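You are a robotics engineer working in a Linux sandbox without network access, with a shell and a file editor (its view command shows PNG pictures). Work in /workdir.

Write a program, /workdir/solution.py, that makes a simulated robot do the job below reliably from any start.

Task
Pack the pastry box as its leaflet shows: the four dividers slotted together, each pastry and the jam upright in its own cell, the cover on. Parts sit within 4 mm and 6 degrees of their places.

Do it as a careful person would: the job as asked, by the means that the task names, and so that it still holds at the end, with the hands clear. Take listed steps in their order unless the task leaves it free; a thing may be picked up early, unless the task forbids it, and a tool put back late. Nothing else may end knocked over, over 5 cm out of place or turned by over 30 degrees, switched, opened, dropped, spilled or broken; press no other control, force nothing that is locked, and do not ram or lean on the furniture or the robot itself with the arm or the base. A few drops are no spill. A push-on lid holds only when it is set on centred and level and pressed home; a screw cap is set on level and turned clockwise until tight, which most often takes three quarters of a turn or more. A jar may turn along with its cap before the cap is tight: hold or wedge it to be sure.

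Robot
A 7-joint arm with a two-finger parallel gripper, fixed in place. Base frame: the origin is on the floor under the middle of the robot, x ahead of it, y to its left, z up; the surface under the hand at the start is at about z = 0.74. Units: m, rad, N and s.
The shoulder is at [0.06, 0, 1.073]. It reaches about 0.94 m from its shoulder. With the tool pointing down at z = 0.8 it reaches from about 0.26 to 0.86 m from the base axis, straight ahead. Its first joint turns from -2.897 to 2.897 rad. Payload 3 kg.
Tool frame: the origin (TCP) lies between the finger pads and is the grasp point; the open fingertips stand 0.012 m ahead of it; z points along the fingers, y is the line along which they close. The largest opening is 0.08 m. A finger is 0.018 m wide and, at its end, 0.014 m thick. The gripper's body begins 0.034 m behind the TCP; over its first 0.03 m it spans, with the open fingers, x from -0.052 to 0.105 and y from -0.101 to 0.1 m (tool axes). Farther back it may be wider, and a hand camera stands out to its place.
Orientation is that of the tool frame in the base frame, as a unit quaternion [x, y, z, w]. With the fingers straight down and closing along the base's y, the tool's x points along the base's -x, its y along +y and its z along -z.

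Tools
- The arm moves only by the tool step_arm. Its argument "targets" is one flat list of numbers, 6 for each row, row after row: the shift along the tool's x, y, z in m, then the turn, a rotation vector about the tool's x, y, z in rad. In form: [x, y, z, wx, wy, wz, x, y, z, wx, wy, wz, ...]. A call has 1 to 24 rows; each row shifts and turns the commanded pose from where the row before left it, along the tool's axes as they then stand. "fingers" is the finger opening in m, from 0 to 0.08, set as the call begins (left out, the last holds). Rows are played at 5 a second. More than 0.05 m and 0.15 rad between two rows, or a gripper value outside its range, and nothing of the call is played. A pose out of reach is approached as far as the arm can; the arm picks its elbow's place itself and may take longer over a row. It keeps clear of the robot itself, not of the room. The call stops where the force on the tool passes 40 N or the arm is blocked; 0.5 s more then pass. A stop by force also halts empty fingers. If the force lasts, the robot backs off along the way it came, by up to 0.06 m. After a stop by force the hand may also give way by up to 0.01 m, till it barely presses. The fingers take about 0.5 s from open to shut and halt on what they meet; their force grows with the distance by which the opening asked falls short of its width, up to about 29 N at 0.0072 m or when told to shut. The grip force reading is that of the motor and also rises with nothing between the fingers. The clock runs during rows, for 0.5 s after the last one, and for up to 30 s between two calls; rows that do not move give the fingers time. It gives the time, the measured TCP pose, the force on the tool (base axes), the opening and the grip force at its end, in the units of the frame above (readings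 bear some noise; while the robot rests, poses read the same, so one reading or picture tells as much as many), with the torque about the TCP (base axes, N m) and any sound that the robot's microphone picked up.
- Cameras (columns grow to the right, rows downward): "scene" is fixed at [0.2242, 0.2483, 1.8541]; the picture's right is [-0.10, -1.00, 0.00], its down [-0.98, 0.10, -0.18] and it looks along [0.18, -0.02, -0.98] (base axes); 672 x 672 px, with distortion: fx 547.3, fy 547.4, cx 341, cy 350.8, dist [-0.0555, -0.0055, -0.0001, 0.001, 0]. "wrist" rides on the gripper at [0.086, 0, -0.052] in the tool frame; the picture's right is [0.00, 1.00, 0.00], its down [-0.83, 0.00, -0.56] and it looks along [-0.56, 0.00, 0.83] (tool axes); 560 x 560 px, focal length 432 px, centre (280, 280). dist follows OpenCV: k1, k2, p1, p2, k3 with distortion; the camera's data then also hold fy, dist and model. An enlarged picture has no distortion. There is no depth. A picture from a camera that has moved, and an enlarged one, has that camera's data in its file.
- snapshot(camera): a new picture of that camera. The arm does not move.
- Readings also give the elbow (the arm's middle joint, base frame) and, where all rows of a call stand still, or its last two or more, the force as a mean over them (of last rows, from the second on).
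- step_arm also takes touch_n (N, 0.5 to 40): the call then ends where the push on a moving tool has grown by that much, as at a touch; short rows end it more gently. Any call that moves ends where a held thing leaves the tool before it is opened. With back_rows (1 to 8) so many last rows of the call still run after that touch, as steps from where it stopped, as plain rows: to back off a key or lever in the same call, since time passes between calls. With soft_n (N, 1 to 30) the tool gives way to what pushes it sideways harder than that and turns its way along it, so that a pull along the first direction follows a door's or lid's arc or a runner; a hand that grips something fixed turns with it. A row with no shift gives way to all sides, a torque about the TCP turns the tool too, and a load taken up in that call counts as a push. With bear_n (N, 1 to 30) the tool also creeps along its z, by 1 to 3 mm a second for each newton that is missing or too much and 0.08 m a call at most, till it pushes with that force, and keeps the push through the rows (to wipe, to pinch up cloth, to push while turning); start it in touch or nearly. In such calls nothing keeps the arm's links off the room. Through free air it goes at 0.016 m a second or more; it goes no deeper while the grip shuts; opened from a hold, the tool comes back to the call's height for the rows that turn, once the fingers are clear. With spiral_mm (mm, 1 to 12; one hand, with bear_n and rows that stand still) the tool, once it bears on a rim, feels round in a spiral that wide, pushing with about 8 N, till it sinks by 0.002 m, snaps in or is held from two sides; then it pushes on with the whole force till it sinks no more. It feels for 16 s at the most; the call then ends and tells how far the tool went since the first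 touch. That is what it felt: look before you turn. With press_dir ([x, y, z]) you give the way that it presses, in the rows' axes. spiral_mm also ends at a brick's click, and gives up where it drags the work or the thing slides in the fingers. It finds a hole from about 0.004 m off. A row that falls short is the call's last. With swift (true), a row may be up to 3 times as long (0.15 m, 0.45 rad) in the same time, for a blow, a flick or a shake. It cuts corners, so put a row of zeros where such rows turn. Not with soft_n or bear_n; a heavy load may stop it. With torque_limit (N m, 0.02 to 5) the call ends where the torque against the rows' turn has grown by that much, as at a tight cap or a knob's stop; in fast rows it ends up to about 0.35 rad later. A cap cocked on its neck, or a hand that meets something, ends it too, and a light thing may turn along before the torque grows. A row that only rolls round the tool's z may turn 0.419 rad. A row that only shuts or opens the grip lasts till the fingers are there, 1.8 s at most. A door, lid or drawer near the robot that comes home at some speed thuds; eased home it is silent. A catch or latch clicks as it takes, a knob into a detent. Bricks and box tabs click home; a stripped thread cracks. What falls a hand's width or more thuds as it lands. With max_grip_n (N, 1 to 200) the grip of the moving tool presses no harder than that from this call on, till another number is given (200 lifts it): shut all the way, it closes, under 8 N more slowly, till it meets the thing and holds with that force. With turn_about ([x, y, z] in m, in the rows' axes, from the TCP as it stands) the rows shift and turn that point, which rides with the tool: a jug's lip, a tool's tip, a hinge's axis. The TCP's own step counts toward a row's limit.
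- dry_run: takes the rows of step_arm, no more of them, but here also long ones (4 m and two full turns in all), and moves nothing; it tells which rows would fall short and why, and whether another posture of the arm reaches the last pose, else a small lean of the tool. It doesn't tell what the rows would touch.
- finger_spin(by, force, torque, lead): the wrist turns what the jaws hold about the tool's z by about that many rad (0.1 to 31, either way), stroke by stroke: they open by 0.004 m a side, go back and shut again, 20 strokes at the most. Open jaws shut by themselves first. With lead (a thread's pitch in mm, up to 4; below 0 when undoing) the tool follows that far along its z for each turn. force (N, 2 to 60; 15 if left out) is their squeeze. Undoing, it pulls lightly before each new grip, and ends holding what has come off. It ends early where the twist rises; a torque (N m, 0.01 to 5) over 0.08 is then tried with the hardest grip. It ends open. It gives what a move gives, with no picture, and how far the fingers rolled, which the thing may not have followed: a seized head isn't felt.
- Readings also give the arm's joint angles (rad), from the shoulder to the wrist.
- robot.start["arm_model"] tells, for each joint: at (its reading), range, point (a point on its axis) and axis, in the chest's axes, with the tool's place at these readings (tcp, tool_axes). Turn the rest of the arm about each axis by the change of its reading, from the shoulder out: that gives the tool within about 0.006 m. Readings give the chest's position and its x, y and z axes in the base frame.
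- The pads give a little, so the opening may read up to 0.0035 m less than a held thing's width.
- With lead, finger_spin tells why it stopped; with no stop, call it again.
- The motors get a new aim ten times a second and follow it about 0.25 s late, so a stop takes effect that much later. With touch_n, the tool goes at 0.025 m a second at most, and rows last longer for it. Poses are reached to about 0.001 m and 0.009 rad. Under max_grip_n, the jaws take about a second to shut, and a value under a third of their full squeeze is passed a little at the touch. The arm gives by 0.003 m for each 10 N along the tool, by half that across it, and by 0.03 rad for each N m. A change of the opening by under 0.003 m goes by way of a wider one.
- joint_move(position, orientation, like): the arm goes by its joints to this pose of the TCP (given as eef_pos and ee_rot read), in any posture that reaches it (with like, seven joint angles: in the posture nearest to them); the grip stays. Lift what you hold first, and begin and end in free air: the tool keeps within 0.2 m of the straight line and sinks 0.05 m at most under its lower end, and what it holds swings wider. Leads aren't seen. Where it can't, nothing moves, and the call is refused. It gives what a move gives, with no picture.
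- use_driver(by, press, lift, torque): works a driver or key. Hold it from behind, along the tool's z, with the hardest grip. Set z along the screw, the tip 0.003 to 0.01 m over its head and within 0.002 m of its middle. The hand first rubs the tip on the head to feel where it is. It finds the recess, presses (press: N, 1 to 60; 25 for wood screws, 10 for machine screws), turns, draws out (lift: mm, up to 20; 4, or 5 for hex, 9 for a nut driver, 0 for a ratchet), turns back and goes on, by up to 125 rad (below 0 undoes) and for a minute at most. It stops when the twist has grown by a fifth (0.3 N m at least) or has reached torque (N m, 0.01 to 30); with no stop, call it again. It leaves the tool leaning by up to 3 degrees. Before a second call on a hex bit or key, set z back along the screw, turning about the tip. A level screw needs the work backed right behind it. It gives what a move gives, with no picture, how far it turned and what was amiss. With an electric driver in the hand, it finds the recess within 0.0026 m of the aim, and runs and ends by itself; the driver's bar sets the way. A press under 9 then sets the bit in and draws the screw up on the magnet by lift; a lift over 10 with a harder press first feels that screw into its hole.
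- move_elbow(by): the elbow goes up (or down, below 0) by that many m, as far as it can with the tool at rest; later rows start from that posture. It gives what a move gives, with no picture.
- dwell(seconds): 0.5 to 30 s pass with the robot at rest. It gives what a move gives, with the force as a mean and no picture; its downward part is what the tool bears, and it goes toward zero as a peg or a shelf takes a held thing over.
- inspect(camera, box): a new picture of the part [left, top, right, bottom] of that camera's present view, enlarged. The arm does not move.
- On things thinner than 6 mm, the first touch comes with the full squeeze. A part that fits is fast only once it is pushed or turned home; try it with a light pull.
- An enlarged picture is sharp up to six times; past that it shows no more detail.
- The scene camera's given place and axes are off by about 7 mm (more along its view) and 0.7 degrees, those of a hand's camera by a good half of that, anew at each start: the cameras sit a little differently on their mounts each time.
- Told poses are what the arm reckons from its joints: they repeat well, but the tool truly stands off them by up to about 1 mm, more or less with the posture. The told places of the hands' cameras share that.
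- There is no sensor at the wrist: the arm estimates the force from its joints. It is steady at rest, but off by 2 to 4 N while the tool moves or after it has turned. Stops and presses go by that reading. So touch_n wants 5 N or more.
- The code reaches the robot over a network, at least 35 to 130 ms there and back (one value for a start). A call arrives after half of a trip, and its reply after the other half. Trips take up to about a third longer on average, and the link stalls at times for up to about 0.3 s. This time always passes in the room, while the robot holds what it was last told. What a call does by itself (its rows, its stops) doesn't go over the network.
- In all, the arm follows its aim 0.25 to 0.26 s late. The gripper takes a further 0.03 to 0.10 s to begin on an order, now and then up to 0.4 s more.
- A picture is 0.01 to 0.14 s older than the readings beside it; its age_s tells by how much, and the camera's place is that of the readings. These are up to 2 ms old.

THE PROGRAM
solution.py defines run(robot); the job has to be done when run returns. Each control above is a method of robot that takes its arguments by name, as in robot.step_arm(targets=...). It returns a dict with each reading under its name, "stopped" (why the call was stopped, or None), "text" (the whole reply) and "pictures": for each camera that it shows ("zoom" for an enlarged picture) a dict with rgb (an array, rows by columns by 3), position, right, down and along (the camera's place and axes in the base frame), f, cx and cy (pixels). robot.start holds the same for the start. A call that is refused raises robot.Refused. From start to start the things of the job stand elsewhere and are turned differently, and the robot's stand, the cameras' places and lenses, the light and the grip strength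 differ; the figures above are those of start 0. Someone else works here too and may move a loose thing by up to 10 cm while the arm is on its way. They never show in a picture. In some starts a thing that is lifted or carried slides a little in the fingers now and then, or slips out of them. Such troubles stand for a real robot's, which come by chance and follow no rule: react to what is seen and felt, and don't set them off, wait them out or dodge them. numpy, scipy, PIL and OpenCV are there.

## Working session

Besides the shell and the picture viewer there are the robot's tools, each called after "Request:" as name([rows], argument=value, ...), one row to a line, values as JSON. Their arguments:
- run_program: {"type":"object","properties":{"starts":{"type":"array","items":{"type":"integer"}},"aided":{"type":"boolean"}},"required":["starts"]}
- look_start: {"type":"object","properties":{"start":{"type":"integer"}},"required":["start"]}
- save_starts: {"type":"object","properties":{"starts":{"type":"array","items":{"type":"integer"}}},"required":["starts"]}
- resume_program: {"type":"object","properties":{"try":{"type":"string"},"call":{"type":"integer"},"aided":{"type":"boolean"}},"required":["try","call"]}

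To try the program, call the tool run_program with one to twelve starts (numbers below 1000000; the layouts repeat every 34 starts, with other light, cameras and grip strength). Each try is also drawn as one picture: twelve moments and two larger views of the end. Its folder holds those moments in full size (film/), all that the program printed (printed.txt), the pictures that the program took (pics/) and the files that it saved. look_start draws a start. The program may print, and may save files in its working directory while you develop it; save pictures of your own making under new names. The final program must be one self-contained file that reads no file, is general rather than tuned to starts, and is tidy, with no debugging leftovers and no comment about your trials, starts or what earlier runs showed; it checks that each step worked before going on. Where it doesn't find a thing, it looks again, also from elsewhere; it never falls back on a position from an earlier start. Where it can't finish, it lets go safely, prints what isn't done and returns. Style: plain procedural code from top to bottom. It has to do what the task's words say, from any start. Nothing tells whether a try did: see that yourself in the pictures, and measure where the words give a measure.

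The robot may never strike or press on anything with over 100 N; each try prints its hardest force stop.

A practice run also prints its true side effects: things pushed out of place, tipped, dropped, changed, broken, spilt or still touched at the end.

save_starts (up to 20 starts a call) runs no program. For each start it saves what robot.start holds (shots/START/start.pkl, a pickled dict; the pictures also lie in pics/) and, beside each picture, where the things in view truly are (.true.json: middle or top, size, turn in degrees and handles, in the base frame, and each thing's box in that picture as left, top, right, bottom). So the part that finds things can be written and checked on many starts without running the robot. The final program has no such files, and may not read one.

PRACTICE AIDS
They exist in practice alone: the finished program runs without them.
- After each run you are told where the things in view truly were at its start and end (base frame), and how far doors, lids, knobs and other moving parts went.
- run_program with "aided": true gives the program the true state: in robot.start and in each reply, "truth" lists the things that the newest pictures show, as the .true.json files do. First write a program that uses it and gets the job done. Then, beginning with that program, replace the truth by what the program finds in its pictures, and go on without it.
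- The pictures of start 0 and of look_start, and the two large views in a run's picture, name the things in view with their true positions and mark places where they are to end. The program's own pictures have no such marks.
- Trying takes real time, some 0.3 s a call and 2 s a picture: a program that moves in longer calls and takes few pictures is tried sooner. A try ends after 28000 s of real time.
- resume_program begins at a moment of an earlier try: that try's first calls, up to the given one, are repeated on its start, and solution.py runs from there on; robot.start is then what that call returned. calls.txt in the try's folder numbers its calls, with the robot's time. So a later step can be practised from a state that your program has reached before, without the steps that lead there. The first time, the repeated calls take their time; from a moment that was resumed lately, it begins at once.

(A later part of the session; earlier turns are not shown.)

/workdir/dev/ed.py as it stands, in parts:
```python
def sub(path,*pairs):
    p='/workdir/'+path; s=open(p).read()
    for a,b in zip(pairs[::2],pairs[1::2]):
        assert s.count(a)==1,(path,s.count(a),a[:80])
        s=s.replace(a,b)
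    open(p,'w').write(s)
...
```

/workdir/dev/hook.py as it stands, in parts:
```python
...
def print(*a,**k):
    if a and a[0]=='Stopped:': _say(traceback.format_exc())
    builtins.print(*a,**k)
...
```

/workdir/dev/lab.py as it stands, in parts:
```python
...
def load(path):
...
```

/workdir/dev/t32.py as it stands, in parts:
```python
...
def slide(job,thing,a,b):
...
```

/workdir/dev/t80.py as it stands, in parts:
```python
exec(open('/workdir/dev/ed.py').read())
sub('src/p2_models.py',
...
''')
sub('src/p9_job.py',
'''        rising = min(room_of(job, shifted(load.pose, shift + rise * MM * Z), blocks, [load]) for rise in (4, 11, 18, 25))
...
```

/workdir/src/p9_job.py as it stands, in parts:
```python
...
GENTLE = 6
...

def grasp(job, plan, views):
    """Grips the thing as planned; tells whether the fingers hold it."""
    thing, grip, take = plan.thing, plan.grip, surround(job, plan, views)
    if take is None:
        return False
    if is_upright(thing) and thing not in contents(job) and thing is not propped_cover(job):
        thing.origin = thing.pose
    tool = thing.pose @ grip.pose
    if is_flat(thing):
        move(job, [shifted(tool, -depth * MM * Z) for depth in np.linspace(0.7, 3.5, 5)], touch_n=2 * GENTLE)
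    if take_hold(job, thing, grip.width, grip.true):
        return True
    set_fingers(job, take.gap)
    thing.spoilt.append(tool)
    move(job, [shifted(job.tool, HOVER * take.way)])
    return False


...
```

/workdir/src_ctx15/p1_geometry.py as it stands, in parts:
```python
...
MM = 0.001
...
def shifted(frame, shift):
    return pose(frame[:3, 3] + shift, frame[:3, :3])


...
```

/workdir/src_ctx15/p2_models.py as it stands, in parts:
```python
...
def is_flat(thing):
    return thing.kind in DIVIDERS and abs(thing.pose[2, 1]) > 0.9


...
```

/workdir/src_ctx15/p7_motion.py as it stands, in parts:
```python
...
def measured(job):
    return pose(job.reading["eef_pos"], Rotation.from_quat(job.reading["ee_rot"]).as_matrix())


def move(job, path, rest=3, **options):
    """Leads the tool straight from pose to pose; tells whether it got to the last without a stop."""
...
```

Request:
run_program(starts=[5750,5819,5807,5834,5762,5861,5903,5948], aided=true)

```text
start 5750: the program ran to its end; ended at 612 s after 297 calls; force stops 0; side effects: none; picture: runs/039_start5750/film.png
truly, at the start (base frame, m): pastry box middle [0.239, 0.438, 0.752], turned 72.0 degrees; long divider middle [0.114, 0.719, 0.75], turned -43.0 degrees; short divider middle [0.194, 0.76, 0.752], turned -45.0 degrees; long divider middle [0.173, 0.739, 0.752], turned -45.0 degrees; short divider middle [0.216, 0.781, 0.752], turned -45.0 degrees; mini chocolate roll middle [0.291, 0.21, 0.755], turned 177.0 degrees; mini cinnamon swirl middle [0.358, 0.281, 0.756], turned -4.0 degrees; mini croissant middle [0.507, 0.112, 0.756], turned -36.0 degrees; mini brioche middle [0.392, 0.136, 0.759], turned 162.0 degrees; mini jam pot middle [0.662, 0.388,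 0.761], turned -171.0 degrees; mini brioche middle [0.437, 0.076, 0.759], turned 140.0 degrees; mini croissant middle [0.523, 0.373, 0.757], turned -62.0 degrees; mini cinnamon swirl middle [0.507, 0.257, 0.756], turned -177.0 degrees; mini chocolate roll middle [0.479, 0.488, 0.755], turned 53.0 degrees; box cover middle [-0.021, 0.663, 0.779], turned 46.0 degrees
truly, at the end (base frame, m): pastry box middle [0.24, 0.438, 0.752], turned 71.0 degrees; long divider middle [0.265, 0.429, 0.753], turned 71.0 degrees; short divider middle [0.23, 0.408, 0.753], turned -19.0 degrees; long divider middle [0.215, 0.446, 0.753], turned -109.0 degrees; short divider middle [0.25, 0.468, 0.753], turned -18.0 degrees; mini chocolate roll middle [0.291, 0.21, 0.755], turned 177.0 degrees; mini cinnamon swirl middle [0.358, 0.281, 0.756], turned -4.0 degrees; mini croissant middle [0.507, 0.112, 0.756], turned -36.0 degrees; mini brioche middle [0.392, 0.136, 0.759], turned 162.0 degrees; mini jam pot middle [0.662, 0.388, 0.761], turned -171.0 degrees; mini brioche middle [0.437, 0.076, 0.759], turned 140.0 degrees; mini croissant middle [0.523, 0.373, 0.757], turned -62.0 degrees; mini cinnamon swirl middle [0.507, 0.257, 0.756], turned -177.0 degrees; mini chocolate roll middle [0.479, 0.488, 0.755], turned 53.0 degrees; box cover middle [-0.036, 0.643, 0.779], turned 46.0 degrees; leaflet middle [0.515, 0.674, 0.873], turned -41.0 degrees
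The box is packed.

start 5819: the program ran to its end; ended at 623 s after 291 calls; force stops 0; side effects: none; picture: runs/039_start5819/film.png
truly, at the start (base frame, m): pastry box middle [0.297, 0.45, 0.752], turned 71.0 degrees; long divider middle [0.223, 0.718, 0.752], turned -45.0 degrees; short divider middle [0.265, 0.76, 0.752], turned -45.0 degrees; long divider middle [0.244, 0.739, 0.752], turned -45.0 degrees; short divider middle [0.286, 0.781, 0.752], turned -45.0 degrees; mini chocolate roll middle [0.659, 0.18, 0.755], turned -139.0 degrees; mini cinnamon swirl middle [0.554, 0.27, 0.756], turned 158.0 degrees; mini croissant middle [0.388, 0.606, 0.756], turned -17.0 degrees; mini brioche middle [0.345, 0.255, 0.759], turned -136.0 degrees; mini jam pot middle [0.501, 0.231, 0.762], turned -51.0 degrees; mini brioche middle [0.763, 0.352, 0.759], turned 178.0 degrees; mini croissant middle [0.466, 0.129, 0.756], turned 76.0 degrees; mini cinnamon swirl middle [0.71, 0.406, 0.755], turned 174.0 degrees; mini chocolate roll middle [0.478, 0.543, 0.755], turned -19.0 degrees; box cover middle [0.088, 0.636, 0.779], turned -27.0 degrees; feed shelf middle [-0.041, 0.779, 0.75], turned 45.0 degrees
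truly, at the end (base frame, m): pastry box middle [0.297, 0.451, 0.752], turned 71.0 degrees; long divider middle [0.322, 0.442, 0.753], turned -109.0 degrees; short divider middle [0.287, 0.421, 0.753], turned -19.0 degrees; long divider middle [0.272, 0.46, 0.753], turned -109.0 degrees; short divider middle [0.308, 0.481, 0.753], turned 161.0 degrees; mini chocolate roll middle [0.659, 0.18, 0.755], turned -139.0 degrees; mini cinnamon swirl middle [0.554, 0.27, 0.756], turned 158.0 degrees; mini croissant middle [0.388, 0.606, 0.756], turned -17.0 degrees; mini brioche middle [0.345, 0.255, 0.759], turned -136.0 degrees; mini jam pot middle [0.501, 0.231, 0.762], turned -51.0 degrees; mini brioche middle [0.763, 0.352, 0.759], turned 178.0 degrees; mini croissant middle [0.466, 0.129, 0.756], turned 76.0 degrees; mini cinnamon swirl middle [0.71, 0.406, 0.755], turned 174.0 degrees; mini chocolate roll middle [0.478, 0.543, 0.755], turned -19.0 degrees; box cover middle [0.071, 0.651, 0.779], turned -57.0 degrees; leaflet middle [0.58, 0.703, 0.873], turned -41.0 degrees
The box is packed.

start 5807: the program ran to its end; ended at 456 s after 204 calls; force stops 0; side effects: none; picture: runs/039_start5807/film.png
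truly, at the start (base frame, m): pastry box middle [0.437, 0.397, 0.752], turned -49.0 degrees; long divider middle [0.293, 0.647, 0.752], turned -45.0 degrees; short divider middle [0.336, 0.689, 0.752], turned -45.0 degrees; long divider middle [0.315, 0.668, 0.752], turned -45.0 degrees; short divider middle [0.357, 0.711, 0.752], turned -45.0 degrees; mini chocolate roll middle [0.733, 0.211, 0.757], turned 43.0 degrees; mini cinnamon swirl middle [0.538, 0.254, 0.756], turned -81.0 degrees; mini croissant middle [0.798, 0.426, 0.756], turned -141.0 degrees; mini brioche middle [0.583, 0.001, 0.759], turned -76.0 degrees; mini jam pot middle [0.405, 0.239, 0.761], turned -31.0 degrees; mini brioche middle [0.709, 0.107, 0.759], turned -82.0 degrees; mini croissant middle [0.632, 0.427, 0.756], turned -31.0 degrees; mini cinnamon swirl middle [0.588, 0.173, 0.756], turned 97.0 degrees; mini chocolate roll middle [0.465, 0.137, 0.755], turned 0.0 degrees; box cover middle [0.21, 0.534, 0.779], turned 40.0 degrees; pastry pan middle [0.617, 0.211, 0.753], turned -45.0 degrees
truly, at the end (base frame, m): pastry box middle [0.436, 0.396, 0.752], turned -49.0 degrees; long divider middle [0.416, 0.378, 0.753], turned -48.0 degrees; short divider middle [0.457, 0.372, 0.753], turned 41.0 degrees; long divider middle [0.456, 0.413, 0.753], turned -48.0 degrees; short divider middle [0.415, 0.419, 0.753], turned 41.0 degrees; mini chocolate roll middle [0.733, 0.211, 0.757], turned 43.0 degrees; mini cinnamon swirl middle [0.538, 0.254, 0.756], turned -81.0 degrees; mini croissant middle [0.798, 0.426, 0.756], turned -141.0 degrees; mini brioche middle [0.583, 0.001, 0.759], turned -76.0 degrees; mini jam pot middle [0.405, 0.239, 0.761], turned -31.0 degrees; mini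 brioche middle [0.709, 0.107, 0.759], turned -82.0 degrees; mini croissant middle [0.632, 0.427, 0.756], turned -31.0 degrees; mini cinnamon swirl middle [0.588, 0.173, 0.756], turned 97.0 degrees; mini chocolate roll middle [0.465, 0.137, 0.755], turned 0.0 degrees; box cover middle [0.21, 0.534, 0.779], turned 40.0 degrees; pastry pan middle [0.617, 0.211, 0.753], turned -45.0 degrees
The box is packed.

start 5834: the program ran to its end; ended at 565 s after 252 calls; force stops 0; side effects: none; picture: runs/039_start5834/film.png
truly, at the start (base frame, m): pastry box middle [0.266, 0.462, 0.752], turned -152.0 degrees; long divider middle [0.169, 0.701, 0.752], turned -45.0 degrees; short divider middle [0.194, 0.76, 0.752], turned -45.0 degrees; long divider middle [0.173, 0.739, 0.752], turned -45.0 degrees; short divider middle [0.216, 0.781, 0.752], turned -45.0 degrees; mini chocolate roll middle [0.438, 0.216, 0.757], turned -69.0 degrees; mini cinnamon swirl middle [0.46, 0.086, 0.755], turned -83.0 degrees; mini croissant middle [0.436, 0.541, 0.756], turned 63.0 degrees; mini brioche middle [0.288, 0.233, 0.759], turned -80.0 degrees; mini jam pot middle [0.379, 0.14, 0.761], turned -3.0 degrees; mini brioche middle [0.65, 0.356, 0.759], turned 26.0 degrees; mini croissant middle [0.552, 0.129, 0.756], turned 77.0 degrees; mini cinnamon swirl middle [0.678, 0.442, 0.755], turned 156.0 degrees; mini chocolate roll middle [0.517, 0.342, 0.757], turned -143.0 degrees; box cover middle [0.048, 0.639, 0.779], turned 137.0 degrees; pastry pan middle [0.475, 0.281, 0.753], turned -45.0 degrees
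truly, at the end (base frame, m): pastry box middle [0.266, 0.462, 0.752], turned -152.0 degrees; long divider middle [0.278, 0.438, 0.753], turned 28.0 degrees; short divider middle [0.293, 0.477, 0.753], turned -62.0 degrees; long divider middle [0.253, 0.485, 0.753], turned 28.0 degrees; short divider middle [0.238, 0.447, 0.753], turned 118.0 degrees; mini chocolate roll middle [0.438, 0.216, 0.757], turned -69.0 degrees; mini cinnamon swirl middle [0.46, 0.086, 0.755], turned -83.0 degrees; mini croissant middle [0.436, 0.541, 0.756], turned 63.0 degrees; mini jam pot middle [0.379, 0.14, 0.761], turned -3.0 degrees; mini brioche middle [0.65, 0.356, 0.759], turned 26.0 degrees; mini croissant middle [0.552, 0.129, 0.756], turned 77.0 degrees; mini cinnamon swirl middle [0.678, 0.442, 0.755], turned 156.0 degrees; mini chocolate roll middle [0.517, 0.342, 0.757], turned -143.0 degrees; box cover middle [-0.035, 0.628, 0.779], turned 137.0 degrees; pastry pan middle [0.475, 0.281, 0.753], turned -45.0 degrees; leaflet middle [0.45, 0.756, 0.873], turned -47.0 degrees
The box is packed.

start 5762: the program ran to its end; ended at 683 s after 290 calls; force stops 0; side effects: none; picture: runs/039_start5762/film.png
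truly, at the start (base frame, m): pastry box middle [0.502, 0.401, 0.752], turned -47.0 degrees; long divider middle [0.329, 0.612, 0.752], turned -45.0 degrees; short divider middle [0.371, 0.654, 0.752], turned -45.0 degrees; long divider middle [0.35, 0.633, 0.752], turned -45.0 degrees; short divider middle [0.392, 0.675, 0.752], turned -45.0 degrees; mini chocolate roll middle [0.579, 0.218, 0.757], turned 10.0 degrees; mini cinnamon swirl middle [0.285, 0.395, 0.755], turned -132.0 degrees; mini croissant middle [0.795, 0.356, 0.756], turned 96.0 degrees; mini brioche middle [0.481, 0.106, 0.759], turned -31.0 degrees; mini jam pot middle [0.564, 0.016, 0.761], turned 95.0 degrees; mini brioche middle [0.429, 0.252, 0.759], turned -177.0 degrees; mini croissant middle [0.752, 0.168, 0.757], turned 141.0 degrees; mini cinnamon swirl middle [0.679, 0.092, 0.756], turned 132.0 degrees; mini chocolate roll middle [0.643, 0.289, 0.757], turned 31.0 degrees; box cover middle [0.209, 0.549, 0.779], turned -129.0 degrees
truly, at the end (base frame, m): pastry box middle [0.502, 0.401, 0.752], turned -48.0 degrees; long divider middle [0.483, 0.382, 0.753], turned 132.0 degrees; short divider middle [0.482, 0.424, 0.753], turned 43.0 degrees; long divider middle [0.522, 0.418, 0.753], turned -48.0 degrees; short divider middle [0.524, 0.377, 0.753], turned 43.0 degrees; mini chocolate roll middle [0.579, 0.218, 0.757], turned 10.0 degrees; mini cinnamon swirl middle [0.285, 0.395, 0.755], turned -132.0 degrees; mini croissant middle [0.795, 0.356, 0.756], turned 96.0 degrees; mini brioche middle [0.481, 0.106, 0.759], turned -31.0 degrees; mini jam pot middle [0.564, 0.016, 0.761], turned 95.0 degrees; mini brioche middle [0.429, 0.252, 0.759], turned -177.0 degrees;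 mini croissant middle [0.752, 0.168, 0.757], turned 141.0 degrees; mini cinnamon swirl middle [0.679, 0.092, 0.756], turned 132.0 degrees; mini chocolate roll middle [0.643, 0.289, 0.757], turned 31.0 degrees; box cover middle [0.17, 0.549, 0.779], turned -159.0 degrees; leaflet middle [0.641, 0.636, 0.873], turned -50.0 degrees
The box is packed.

start 5861: the program ran to its end; ended at 579 s after 284 calls; force stops 5, the hardest at 40 N; side effects: none; picture: runs/039_start5861/film.png
truly, at the start (base frame, m): pastry box middle [0.52, 0.364, 0.752], turned -33.0 degrees; long divider middle [0.335, 0.576, 0.75], turned -46.0 degrees; short divider middle [0.407, 0.619, 0.752], turned -45.0 degrees; long divider middle [0.37, 0.613, 0.752], turned -45.0 degrees; short divider middle [0.428, 0.64, 0.752], turned -45.0 degrees; mini chocolate roll middle [0.646, 0.086, 0.757], turned -54.0 degrees; mini cinnamon swirl middle [0.323, 0.323, 0.755], turned 105.0 degrees; mini croissant middle [0.866, 0.251, 0.756], turned 133.0 degrees; mini brioche middle [0.519, 0.075, 0.759], turned 177.0 degrees; mini jam pot middle [0.788, 0.161, 0.762], turned -155.0 degrees; mini brioche middle [0.672, 0.155, 0.761], turned -51.0 degrees; mini croissant middle [0.458, 0.204, 0.756], turned -34.0 degrees; mini cinnamon swirl middle [0.914, 0.183, 0.755], turned 43.0 degrees; mini chocolate roll middle [0.726, 0.244, 0.757], turned 148.0 degrees; box cover middle [0.236, 0.499, 0.779], turned -59.0 degrees
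truly, at the end (base frame, m): pastry box middle [0.52, 0.365, 0.752], turned -33.0 degrees; long divider middle [0.535, 0.388, 0.753], turned -32.0 degrees; short divider middle [0.494, 0.382, 0.753], turned -123.0 degrees; long divider middle [0.506, 0.343, 0.753], turned -32.0 degrees; short divider middle [0.547, 0.348, 0.753], turned -122.0 degrees; mini chocolate roll middle [0.646, 0.086, 0.757], turned -54.0 degrees; mini cinnamon swirl middle [0.323, 0.323, 0.755], turned 105.0 degrees; mini croissant middle [0.866, 0.251, 0.756], turned 133.0 degrees; mini brioche middle [0.519, 0.075, 0.759], turned 177.0 degrees; mini jam pot middle [0.788, 0.161, 0.762], turned -155.0 degrees; mini brioche middle [0.672, 0.155, 0.761], turned -51.0 degrees; mini croissant middle [0.458, 0.204, 0.756], turned -34.0 degrees; mini cinnamon swirl middle [0.914, 0.183, 0.755], turned 43.0 degrees; mini chocolate roll middle [0.726, 0.244, 0.757], turned 148.0 degrees; box cover middle [0.236, 0.5, 0.779], turned -59.0 degrees; leaflet middle [0.719, 0.561, 0.873], turned -47.0 degrees
The box is packed.

start 5903: the program ran to its end; ended at 425 s after 189 calls; force stops 0; side effects: none; picture: runs/039_start5903/film.png
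truly, at the start (base frame, m): pastry box middle [0.492, 0.363, 0.752], turned 76.0 degrees; long divider middle [0.295, 0.575, 0.752], turned -43.0 degrees; short divider middle [0.371, 0.583, 0.752], turned -45.0 degrees; long divider middle [0.35, 0.562, 0.752], turned -45.0 degrees; short divider middle [0.392, 0.605, 0.752], turned -45.0 degrees; mini chocolate roll middle [0.62, 0.182, 0.757], turned -134.0 degrees; mini cinnamon swirl middle [0.314, 0.239, 0.755], turned -10.0 degrees; mini croissant middle [0.659, 0.235, 0.757], turned -38.0 degrees; mini brioche middle [0.564, 0.133, 0.761], turned 156.0 degrees; mini jam pot middle [0.458, 0.06, 0.761], turned 153.0 degrees; mini brioche middle [0.541, -0.019, 0.759], turned 159.0 degrees; mini croissant middle [0.418, 0.143, 0.756], turned 146.0 degrees; mini cinnamon swirl middle [0.726, 0.198, 0.756], turned 8.0 degrees; mini chocolate roll middle [0.756, 0.103, 0.757], turned 29.0 degrees; box cover middle [0.228, 0.451, 0.779], turned 134.0 degrees; pastry pan middle [0.662, 0.131, 0.753], turned -42.0 degrees
truly, at the end (base frame, m): 
The box is packed.

start 5948: the program ran to its end; ended at 388 s after 194 calls; force stops 0; side effects: none; picture: runs/039_start5948/film.png
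truly, at the start (base frame, m): pastry box middle [0.537, 0.281, 0.752], turned 66.0 degrees; long divider middle [0.4, 0.541, 0.752], turned -45.0 degrees; short divider middle [0.442, 0.583, 0.752], turned -45.0 degrees; long divider middle [0.421, 0.562, 0.752], turned -45.0 degrees; short divider middle [0.463, 0.605, 0.752], turned -45.0 degrees; mini chocolate roll middle [0.907, 0.163, 0.755], turned -4.0 degrees; mini cinnamon swirl middle [0.603, 0.095, 0.756], turned -66.0 degrees; mini croissant middle [0.659, 0.163, 0.757], turned 174.0 degrees; mini brioche middle [0.624, -0.037, 0.759], turned 102.0 degrees; mini jam pot middle [0.791, -0.031, 0.761], turned 160.0 degrees; mini brioche middle [0.762, 0.07, 0.761], turned 14.0 degrees; mini croissant middle [0.86, 0.225, 0.756], turned -48.0 degrees; mini cinnamon swirl middle [0.72, -0.007, 0.756], turned -47.0 degrees; mini chocolate roll middle [0.66, 0.048, 0.757], turned -84.0 degrees; box cover middle [0.342, 0.409, 0.779], turned 46.0 degrees; leaflet middle [0.756, 0.505, 0.873], turned -43.0 degrees
truly, at the end (base frame, m): pastry box middle [0.538, 0.281, 0.752], turned 66.0 degrees; long divider middle [0.562, 0.27, 0.753], turned -114.0 degrees; short divider middle [0.551, 0.31, 0.753], turned -24.0 degrees; long divider middle [0.513, 0.291, 0.753], turned -114.0 degrees; short divider middle [0.525, 0.252, 0.753], turned -24.0 degrees; mini chocolate roll middle [0.907, 0.163, 0.755], turned -4.0 degrees; mini cinnamon swirl middle [0.603, 0.095, 0.756], turned -66.0 degrees; mini croissant middle [0.659, 0.163, 0.757], turned 174.0 degrees; mini brioche middle [0.624, -0.037, 0.759], turned 102.0 degrees; mini jam pot middle [0.791, -0.031, 0.761], turned 160.0 degrees; mini brioche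 middle [0.762, 0.07, 0.761], turned 14.0 degrees; mini croissant middle [0.86, 0.225, 0.756], turned -48.0 degrees; mini cinnamon swirl middle [0.72, -0.007, 0.756], turned -47.0 degrees; mini chocolate roll middle [0.66, 0.048, 0.757], turned -84.0 degrees; box cover middle [0.342, 0.409, 0.779], turned 46.0 degrees; leaflet middle [0.756, 0.505, 0.873], turned -43.0 degrees
The box is packed.
```

```bash
cd /workdir; grep -v "refit\|line_up" runs/039_start5861/debug.txt | cut -c1-200 | awk '$1>=80' | head -60; tail -5 runs/039_start5903/debug.txt | cut -c1-200
```

```text
 81  206   grasp long @[335 576 750] m0.75 s0.88 err[0 -0 0] -0deg u0 tip-1 across90 lean7 spin1.2 r0.64 cost1.2 gap14 
 88  218   = grasp True gap 2.3 (6s)
 95  231   = ease_in True drop 0.0 off [0.3 0.2 0.1] F [-0.1 -0.4 4.8] (5s)
101  239     dividers 0.80/0.77
101  239   = check_laid long @[535 387 753] m0.80 s0.77 err[1 -0 0] -0deg misfit 0.31 off [0.2 0.3 -0.0] 0.2 
101  239 fill 1 long divider ---------- real 266s
101  239   = side_step True 
104  244   = side_step True 
104  244   grasp long @[377 618 749] m0.92 s0.88 err[0 -1 0] -1deg tilt90 u70 tip-5 across90 lean0 spin1.2 r0.72 cost1.0 gap31 TUMBLED90 PARK[0.389 0.245] t90
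112  260   = grasp True gap 19.4 (8s)
119  275   = ease_in True drop 0.0 off [0.5 0.5 -0.1] F [-0.3 0.4 1.4] (6s)
121  278   lose long @[389 245 745] m0.91 s0.88 err[0 0 4] -0deg tilt90
121  278 find_missing long divider lost ['long divider']
143  328   found long @[389 245 742] m0.78 s1.00 err[0 -0 1] -0deg tilt90 TUMBLED90
143  328 = find_missing [] (103s)
143  328 SABOTAGE result [('long ', 90)]
143  328 fill 1 long divider ---------- real 394s
143  328   = side_step True 
146  355   = side_step True 
146  355   grasp long @[389 245 742] m0.90 s0.91 err[-0 -0 1] -0deg tilt90 u0 tip-5 across90 lean0 spin-0.4 r0.41 cost0.7 gap31 TUMBLED90 PARK[0.359 0.554] t90
153  368     STOP stopped in row 1: the force on the tool passed its limit at 40 N (the  [0.3889 0.2450 0.7522] [0.0 1.0 -0.3] 0.0251
156  372   = grasp False gap 30.8 (8s)
156  372 fill 1 long divider ---------- real 415s
156  372   = side_step True 
159  377   = side_step True 
159  377   grasp long @[389 245 742] m0.90 s0.91 err[-0 0 1] -0deg tilt90 u-14 tip-5 across90 lean0 spin-0.4 r0.40 cost1.0 gap31 TUMBLED90 PARK[0.351 0.563] t90
166  391     STOP stopped in row 1: the force on the tool passed its limit at 40 N (the  [0.3756 0.2411 0.7523] [-3.7 -4.6 25.7] 0.0251
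167  391     STOP stopped in row 1: the force on the tool passed its limit at 40 N (the  [0.3753 0.2408 0.7523] [-1.0 -4.0 6.2] 0.0251
169  394   = grasp False gap 30.8 (8s)
169  394 fill 1 long divider ---------- real 428s
169  394   = side_step True 
172  399   = side_step True 
172  399   grasp long @[389 245 742] m0.90 s0.91 err[-0 0 1] -0deg tilt90 u-28 tip-5 across90 lean0 spin-0.4 r0.38 cost1.2 gap31 TUMBLED90 PARK[0.351 0.563] t90
179  412     STOP stopped in row 1: the force on the tool passed its limit at 40 N (the  [0.3621 0.2376 0.7522] [-1.3 1.3 -1.4] 0.0251
182  416   = grasp False gap 31.2 (8s)
182  416 fill 1 long divider ---------- real 442s
182  416   = side_step True 
185  421   = side_step True 
185  421   grasp long @[389 245 742] m0.93 s0.91 err[-0 0 1] -0deg tilt90 u-42 tip-5 across90 lean0 spin-0.4 r0.37 cost1.5 gap31 TUMBLED90 PARK[0.351 0.563] t90
191  433     STOP stopped in row 5: the force on the tool passed its limit at 40 N (the  [0.3482 0.2337 0.7523] [0.7 1.3 -1.5] 0.0312
193  436   = grasp True gap 19.4 (7s)
206  459     TRUE long divider now [0.352, 0.564, 0.76] -45.0 0 nearest old 10 mm
207  460     STOP stopped in row 2: the force on the tool changed by as much as was aske [0.3815 0.5336 0.7625] [1.1 -0.8 -0.6] 0.0027
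212  466   = stand_up True gap 2.7 long @[351 563 805] m0.86 s0.98 err[-0 -0 -9] -0deg (22s)
220  479   STOP stopped in row 9: the force on the tool changed by as much as was aske [0.5427 0.3183 0.7712] [0.8 0.5 -1.3] 0.0027
227  489   = ease_in True drop 0.0 off [-0.8 0.3 -0.1] F [-0.4 1.4 1.0] (24s)
233  496     dividers 0.72/0.91 0.72/0.87
233  496   = check_laid long @[506 342 753] m0.72 s0.87 err[0 0 0] 0deg misfit 0.17 off [0.5 0.2 0.0] -0.0 
233  496 fill 2 short divider ---------- real 512s
236  502   grasp short@[407 618 752] m0.84 s0.84 err[0 -1 0] 0deg u0 tip-5 across90 lean0 spin1.3 r0.71 cost0.0 gap14 
245  516   = grasp True gap 2.3 (8s)
252  530   = ease_in True drop 0.0 off [0.2 0.6 -0.1] F [-1.0 -0.7 3.0] (7s)
258  538     dividers 0.84/0.84 0.73/1.00 0.76/0.92
258  538   = check_laid short@[494 382 753] m0.84 s0.84 err[0 -0 0] 0deg misfit 0.08 off [-0.1 -0.3 -0.0] -0.0 
258  538 fill 3 short divider ---------- real 542s
261  542   grasp short@[429 640 752] m0.78 s0.86 err[1 -0 0] -0deg u0 tip-5 across90 lean0 spin1.3 r0.74 cost0.0 gap14 
268  554   = grasp True gap 2.3 (7s)
277  570   STOP stopped in row 13: the force on the tool changed by as much as was ask [0.5468 0.3466 0.7598] [-1.2 0.7 0.5] 0.0023
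278  572   = ease_in True drop 0.0 off [0.2 -0.7 0.3] F [-0.9 0.2 0.3] (9s)
284  579     dividers 0.80/0.89 0.90/0.77 0.77/0.94 0.76/0.86
189  425     refit check_laid True box@[491 363 740] m0.93 s0.56 err[-1 0 0] 0deg moved 0.2 0.0
189  425     dividers 0.85/0.82 0.88/0.81 0.80/0.95 0.80/0.84
189  425   = check_laid short@[500 394 753] m0.88 s0.81 err[1 -0 0] -0deg misfit 0.18 off [-0.7 -0.0 0.0] -0.4 (4s)
189  425 TRUTH ? 'types.SimpleNamespace' object has no attribute 'last'
189  425 END real 458s
```

View /workdir/runs/039_start5903/film.png

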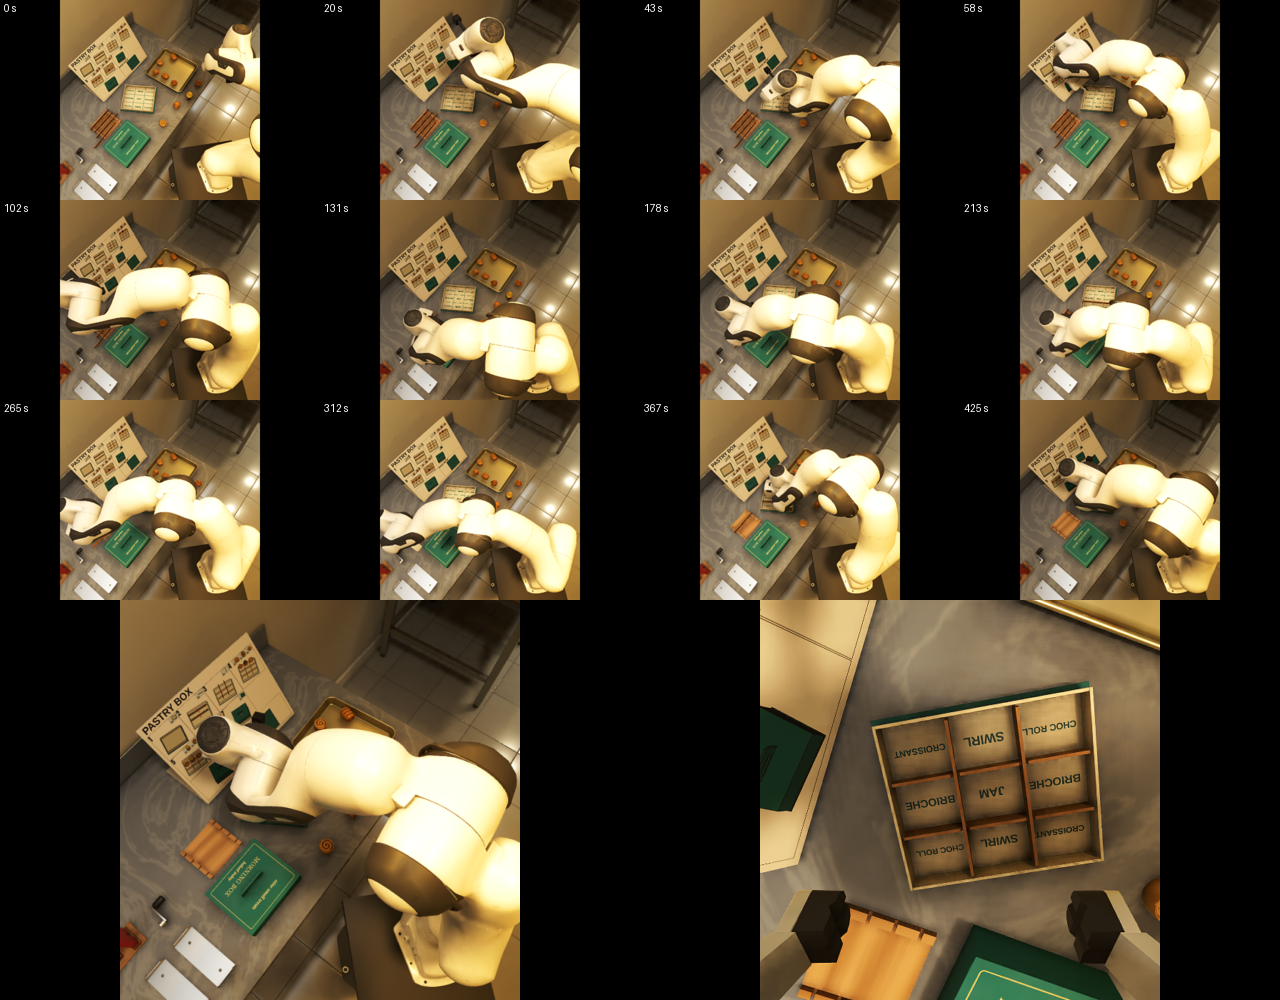

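```bash
cd /workdir && python - <<'EOF'
import pickle,numpy as np,glob
np.set_printoptions(precision=4,suppress=True,linewidth=200)
for d in sorted(glob.glob('runs/039_start*')):
    L=pickle.load(open(d+'/calls.pkl','rb'))
    for i,(n,k,r) in enumerate(L):
        if n=='step_arm' and k.get('touch_n')==12 and len(k['targets'])==48:
            a=L[i-1][2]; b=L[i+1][2]; c=L[i+2][2]
            print(d[-4:],i,'before z%.4f F%.1f'%(a['eef_pos'][2],a['wrist_force'][2]),'| press z%.4f F%.1f'%(r['eef_pos'][2],r['wrist_force'][2]),(r['stopped'] or '')[:50],'| shut z%.4f F%.1f gap%.1f'%(b['eef_pos'][2],b['wrist_force'][2],b['finger_gap']*1000),(b['stopped'] or '')[:20],'gap%.1f'%(c['finger_gap']*1000))
EOF
```

```text
5750 162 before z0.7549 F3.8 | press z0.7538 F4.0  | shut z0.7534 F3.2 gap19.4  gap19.4
5750 202 before z0.7547 F-0.4 | press z0.7536 F5.0  | shut z0.7534 F5.1 gap19.4  gap19.4
5762 197 before z0.7628 F-0.7 | press z0.7589 F-1.1  | shut z0.7589 F-0.6 gap19.3  gap19.3
5807 168 before z0.7613 F0.8 | press z0.7583 F0.3  | shut z0.7584 F-0.8 gap19.4  gap19.4
5819 215 before z0.7626 F-0.7 | press z0.7597 F-0.3  | shut z0.7600 F1.3 gap19.4  gap19.4
5819 254 before z0.7538 F1.6 | press z0.7526 F4.5  | shut z0.7526 F5.3 gap19.4  gap19.4
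5834 175 before z0.7628 F1.3 | press z0.7592 F-0.3  | shut z0.7593 F-0.1 gap19.4  gap19.4
5834 213 before z0.7544 F1.4 | press z0.7519 F4.1  | shut z0.7519 F4.5 gap19.4  gap19.4
5861 110 before z0.7621 F0.5 | press z0.7579 F1.6  | shut z0.7579 F1.5 gap19.4  gap19.4
5861 152 before z0.7539 F1.5 | press z0.7522 F5.2  | shut z0.7522 F-0.3 gap25.1 stopped in row 1: th gap25.1
5861 165 before z0.7542 F0.5 | press z0.7523 F6.3  | shut z0.7523 F25.7 gap25.1 stopped in row 1: th gap25.1
5861 178 before z0.7545 F2.5 | press z0.7522 F3.4  | shut z0.7522 F-1.4 gap25.1 stopped in row 1: th gap25.1
5861 191 before z0.7538 F-1.0 | press z0.7523 F-1.5 stopped in row 5: the force on the tool passed its | shut z0.7522 F-0.3 gap19.4  gap19.4
```

```bash
cd /workdir && python - <<'EOF'
exec(open('dev/ed.py').read())
sub('src/p9_job.py','''    if is_flat(thing):
        move(job, [shifted(tool, -depth * MM * Z) for depth in np.linspace(0.7, 3.5, 5)], touch_n=2 * GENTLE)
''','''    if is_flat(thing):
        skim(job, tool)
''','''def grasp(job, plan, views):''','''def skim(job, tool):
    """Sets the fingertips on what lies just under this pose, and takes the load off them so that they can slide."""
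    path = [shifted(tool, -depth * MM * Z) for depth in np.linspace(0.7, 3.5, 5)]
    move(job, path, touch_n=2 * GENTLE)
    if not job.reading["stopped"]:
        move(job, [shifted(job.tool, max(0, measured(job)[2, 3] - path[-1][2, 3]) * Z)])


def grasp(job, plan, views):''')
EOF
python dev/build.py debug dev/x15.py; python -c "print([(n,n%34) for n in (5861,5750,5819,5834,5803,5837,5871,5905)])"
```

```text
2453 lines
[(5861, 13), (5750, 4), (5819, 5), (5834, 20), (5803, 23), (5837, 23), (5871, 23), (5905, 23)]
```

Request:
run_program(starts=[5861,5834,5803,5837,5871,5750], aided=true)

```text
start 5861: the program ran to its end; ended at 528 s after 245 calls; force stops 0; side effects: none; picture: runs/040_start5861/film.png
truly, at the start (base frame, m): pastry box middle [0.52, 0.364, 0.752], turned -33.0 degrees; long divider middle [0.335, 0.576, 0.75], turned -46.0 degrees; short divider middle [0.407, 0.619, 0.752], turned -45.0 degrees; long divider middle [0.37, 0.613, 0.752], turned -45.0 degrees; short divider middle [0.428, 0.64, 0.752], turned -45.0 degrees; mini chocolate roll middle [0.646, 0.086, 0.757], turned -54.0 degrees; mini cinnamon swirl middle [0.323, 0.323, 0.755], turned 105.0 degrees; mini croissant middle [0.866, 0.251, 0.756], turned 133.0 degrees; mini brioche middle [0.519, 0.075, 0.759], turned 177.0 degrees; mini jam pot middle [0.788, 0.161, 0.762], turned -155.0 degrees; mini brioche middle [0.672, 0.155, 0.761], turned -51.0 degrees; mini croissant middle [0.458, 0.204, 0.756], turned -34.0 degrees; mini cinnamon swirl middle [0.914, 0.183, 0.755], turned 43.0 degrees; mini chocolate roll middle [0.726, 0.244, 0.757], turned 148.0 degrees; box cover middle [0.236, 0.499, 0.779], turned -59.0 degrees
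truly, at the end (base frame, m): pastry box middle [0.522, 0.364, 0.752], turned -32.0 degrees; long divider middle [0.536, 0.386, 0.753], turned -32.0 degrees; short divider middle [0.495, 0.38, 0.753], turned -123.0 degrees; long divider middle [0.507, 0.342, 0.753], turned -32.0 degrees; short divider middle [0.549, 0.347, 0.753], turned -123.0 degrees; mini chocolate roll middle [0.646, 0.086, 0.757], turned -54.0 degrees; mini cinnamon swirl middle [0.323, 0.323, 0.755], turned 105.0 degrees; mini croissant middle [0.866, 0.251, 0.756], turned 133.0 degrees; mini brioche middle [0.519, 0.075, 0.759], turned 177.0 degrees; mini jam pot middle [0.788, 0.161, 0.762], turned -155.0 degrees; mini brioche middle [0.672, 0.155, 0.761], turned -51.0 degrees; mini croissant middle [0.458, 0.204, 0.756], turned -34.0 degrees; mini cinnamon swirl middle [0.914, 0.183, 0.755], turned 43.0 degrees; mini chocolate roll middle [0.726, 0.244, 0.757], turned 148.0 degrees; box cover middle [0.236, 0.5, 0.779], turned -59.0 degrees; leaflet middle [0.719, 0.561, 0.873], turned -47.0 degrees
The box is packed.

start 5834: the program ran to its end; ended at 589 s after 264 calls; force stops 0; side effects: none; picture: runs/040_start5834/film.png
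truly, at the start (base frame, m): pastry box middle [0.266, 0.462, 0.752], turned -152.0 degrees; long divider middle [0.169, 0.701, 0.752], turned -45.0 degrees; short divider middle [0.194, 0.76, 0.752], turned -45.0 degrees; long divider middle [0.173, 0.739, 0.752], turned -45.0 degrees; short divider middle [0.216, 0.781, 0.752], turned -45.0 degrees; mini chocolate roll middle [0.438, 0.216, 0.757], turned -69.0 degrees; mini cinnamon swirl middle [0.46, 0.086, 0.755], turned -83.0 degrees; mini croissant middle [0.436, 0.541, 0.756], turned 63.0 degrees; mini brioche middle [0.288, 0.233, 0.759], turned -80.0 degrees; mini jam pot middle [0.379, 0.14, 0.761], turned -3.0 degrees; mini brioche middle [0.65, 0.356, 0.759], turned 26.0 degrees; mini croissant middle [0.552, 0.129, 0.756], turned 77.0 degrees; mini cinnamon swirl middle [0.678, 0.442, 0.755], turned 156.0 degrees; mini chocolate roll middle [0.517, 0.342, 0.757], turned -143.0 degrees; box cover middle [0.048, 0.639, 0.779], turned 137.0 degrees; pastry pan middle [0.475, 0.281, 0.753], turned -45.0 degrees
truly, at the end (base frame, m): 
The box is packed.

start 5803: the program ran to its end; ended at 530 s after 237 calls; force stops 0; side effects: none; picture: runs/040_start5803/film.png
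truly, at the start (base frame, m): pastry box middle [0.396, 0.359, 0.752], turned -146.0 degrees; short divider middle [0.371, 0.654, 0.752], turned -45.0 degrees; long divider middle [0.315, 0.667, 0.752], turned -48.0 degrees; short divider middle [0.392, 0.675, 0.752], turned -45.0 degrees; mini chocolate roll middle [0.617, -0.021, 0.755], turned -22.0 degrees; mini cinnamon swirl middle [0.601, 0.226, 0.756], turned -54.0 degrees; mini croissant middle [0.449, 0.146, 0.756], turned 93.0 degrees; mini brioche middle [0.673, 0.421, 0.759], turned -2.0 degrees; mini jam pot middle [0.709, 0.121, 0.762], turned 156.0 degrees; mini brioche middle [0.742, 0.302, 0.759], turned -60.0 degrees; mini croissant middle [0.537, 0.166, 0.757], turned -51.0 degrees; mini cinnamon swirl middle [0.539, 0.449, 0.755], turned -139.0 degrees; mini chocolate roll middle [0.88, 0.258, 0.755], turned 174.0 degrees; box cover middle [0.171, 0.502, 0.779], turned -45.0 degrees; pastry pan middle [0.652, 0.175, 0.753], turned -45.0 degrees
truly, at the end (base frame, m): 
The box is packed.

start 5837: the program ran to its end; ended at 625 s after 273 calls; force stops 0; side effects: none; picture: runs/040_start5837/film.png
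truly, at the start (base frame, m): pastry box middle [0.396, 0.359, 0.752], turned -146.0 degrees; long divider middle [0.271, 0.623, 0.742], turned -40.0 degrees; short divider middle [0.371, 0.654, 0.752], turned -45.0 degrees; long divider middle [0.315, 0.667, 0.752], turned -48.0 degrees; short divider middle [0.392, 0.675, 0.752], turned -45.0 degrees; mini chocolate roll middle [0.617, -0.021, 0.755], turned -22.0 degrees; mini cinnamon swirl middle [0.601, 0.226, 0.756], turned -54.0 degrees; mini croissant middle [0.449, 0.146, 0.756], turned 93.0 degrees; mini brioche middle [0.673, 0.421, 0.759], turned -2.0 degrees; mini jam pot middle [0.709, 0.121, 0.762], turned 156.0 degrees; mini brioche middle [0.742, 0.302, 0.759], turned -60.0 degrees; mini croissant middle [0.537, 0.166, 0.757], turned -51.0 degrees; mini cinnamon swirl middle [0.539, 0.449, 0.755], turned -139.0 degrees; mini chocolate roll middle [0.88, 0.258, 0.755], turned 174.0 degrees; box cover middle [0.171, 0.502, 0.779], turned -45.0 degrees; pastry pan middle [0.652, 0.175, 0.753], turned -45.0 degrees
truly, at the end (base frame, m): 
The box is packed.

start 5871: the program ran to its end; ended at 730 s after 317 calls; force stops 0; side effects: none; picture: runs/040_start5871/film.png
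truly, at the start (base frame, m): pastry box middle [0.396, 0.359, 0.752], turned -146.0 degrees; long divider middle [0.271, 0.623, 0.742], turned -40.0 degrees; short divider middle [0.371, 0.654, 0.752], turned -45.0 degrees; long divider middle [0.315, 0.667, 0.752], turned -48.0 degrees; short divider middle [0.392, 0.675, 0.752], turned -45.0 degrees; mini chocolate roll middle [0.617, -0.021, 0.755], turned -22.0 degrees; mini cinnamon swirl middle [0.601, 0.226, 0.756], turned -54.0 degrees; mini croissant middle [0.449, 0.146, 0.756], turned 93.0 degrees; mini brioche middle [0.673, 0.421, 0.759], turned -2.0 degrees; mini jam pot middle [0.709, 0.121, 0.762], turned 156.0 degrees; mini brioche middle [0.742, 0.302, 0.759], turned -60.0 degrees; mini croissant middle [0.537, 0.166, 0.757], turned -51.0 degrees; mini cinnamon swirl middle [0.539, 0.449, 0.755], turned -139.0 degrees; mini chocolate roll middle [0.88, 0.258, 0.755], turned 174.0 degrees; box cover middle [0.171, 0.502, 0.779], turned -45.0 degrees; pastry pan middle [0.652, 0.175, 0.753], turned -45.0 degrees
truly, at the end (base frame, m): pastry box middle [0.396, 0.359, 0.752], turned -146.0 degrees; long divider middle [0.411, 0.338, 0.753], turned -146.0 degrees; short divider middle [0.422, 0.377, 0.753], turned -56.0 degrees; long divider middle [0.381, 0.381, 0.753], turned -146.0 degrees; short divider middle [0.37, 0.342, 0.753], turned 124.0 degrees; mini chocolate roll middle [0.617, -0.021, 0.755], turned -22.0 degrees; mini cinnamon swirl middle [0.601, 0.226, 0.756], turned -54.0 degrees; mini croissant middle [0.449, 0.146, 0.756], turned 93.0 degrees; mini brioche middle [0.673, 0.421, 0.759], turned -2.0 degrees; mini jam pot middle [0.709, 0.121, 0.762], turned 156.0 degrees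; mini brioche middle [0.742, 0.302, 0.759], turned -60.0 degrees; mini croissant middle [0.537, 0.166, 0.757], turned -51.0 degrees; mini cinnamon swirl middle [0.539, 0.449, 0.755], turned -139.0 degrees; mini chocolate roll middle [0.88, 0.258, 0.755], turned 174.0 degrees; box cover middle [0.17, 0.503, 0.779], turned -45.0 degrees; pastry pan middle [0.652, 0.175, 0.753], turned -45.0 degrees
The box is packed.

start 5750: the program ran to its end; ended at 638 s after 304 calls; force stops 0; side effects: none; picture: runs/040_start5750/film.png
truly, at the start (base frame, m): pastry box middle [0.239, 0.438, 0.752], turned 72.0 degrees; long divider middle [0.114, 0.719, 0.75], turned -43.0 degrees; short divider middle [0.194, 0.76, 0.752], turned -45.0 degrees; long divider middle [0.173, 0.739, 0.752], turned -45.0 degrees; short divider middle [0.216, 0.781, 0.752], turned -45.0 degrees; mini chocolate roll middle [0.291, 0.21, 0.755], turned 177.0 degrees; mini cinnamon swirl middle [0.358, 0.281, 0.756], turned -4.0 degrees; mini croissant middle [0.507, 0.112, 0.756], turned -36.0 degrees; mini brioche middle [0.392, 0.136, 0.759], turned 162.0 degrees; mini jam pot middle [0.662, 0.388, 0.761], turned -171.0 degrees; mini brioche middle [0.437, 0.076, 0.759], turned 140.0 degrees; mini croissant middle [0.523, 0.373, 0.757], turned -62.0 degrees; mini cinnamon swirl middle [0.507, 0.257, 0.756], turned -177.0 degrees; mini chocolate roll middle [0.479, 0.488, 0.755], turned 53.0 degrees; box cover middle [-0.021, 0.663, 0.779], turned 46.0 degrees
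truly, at the end (base frame, m): 
The box is packed.
```

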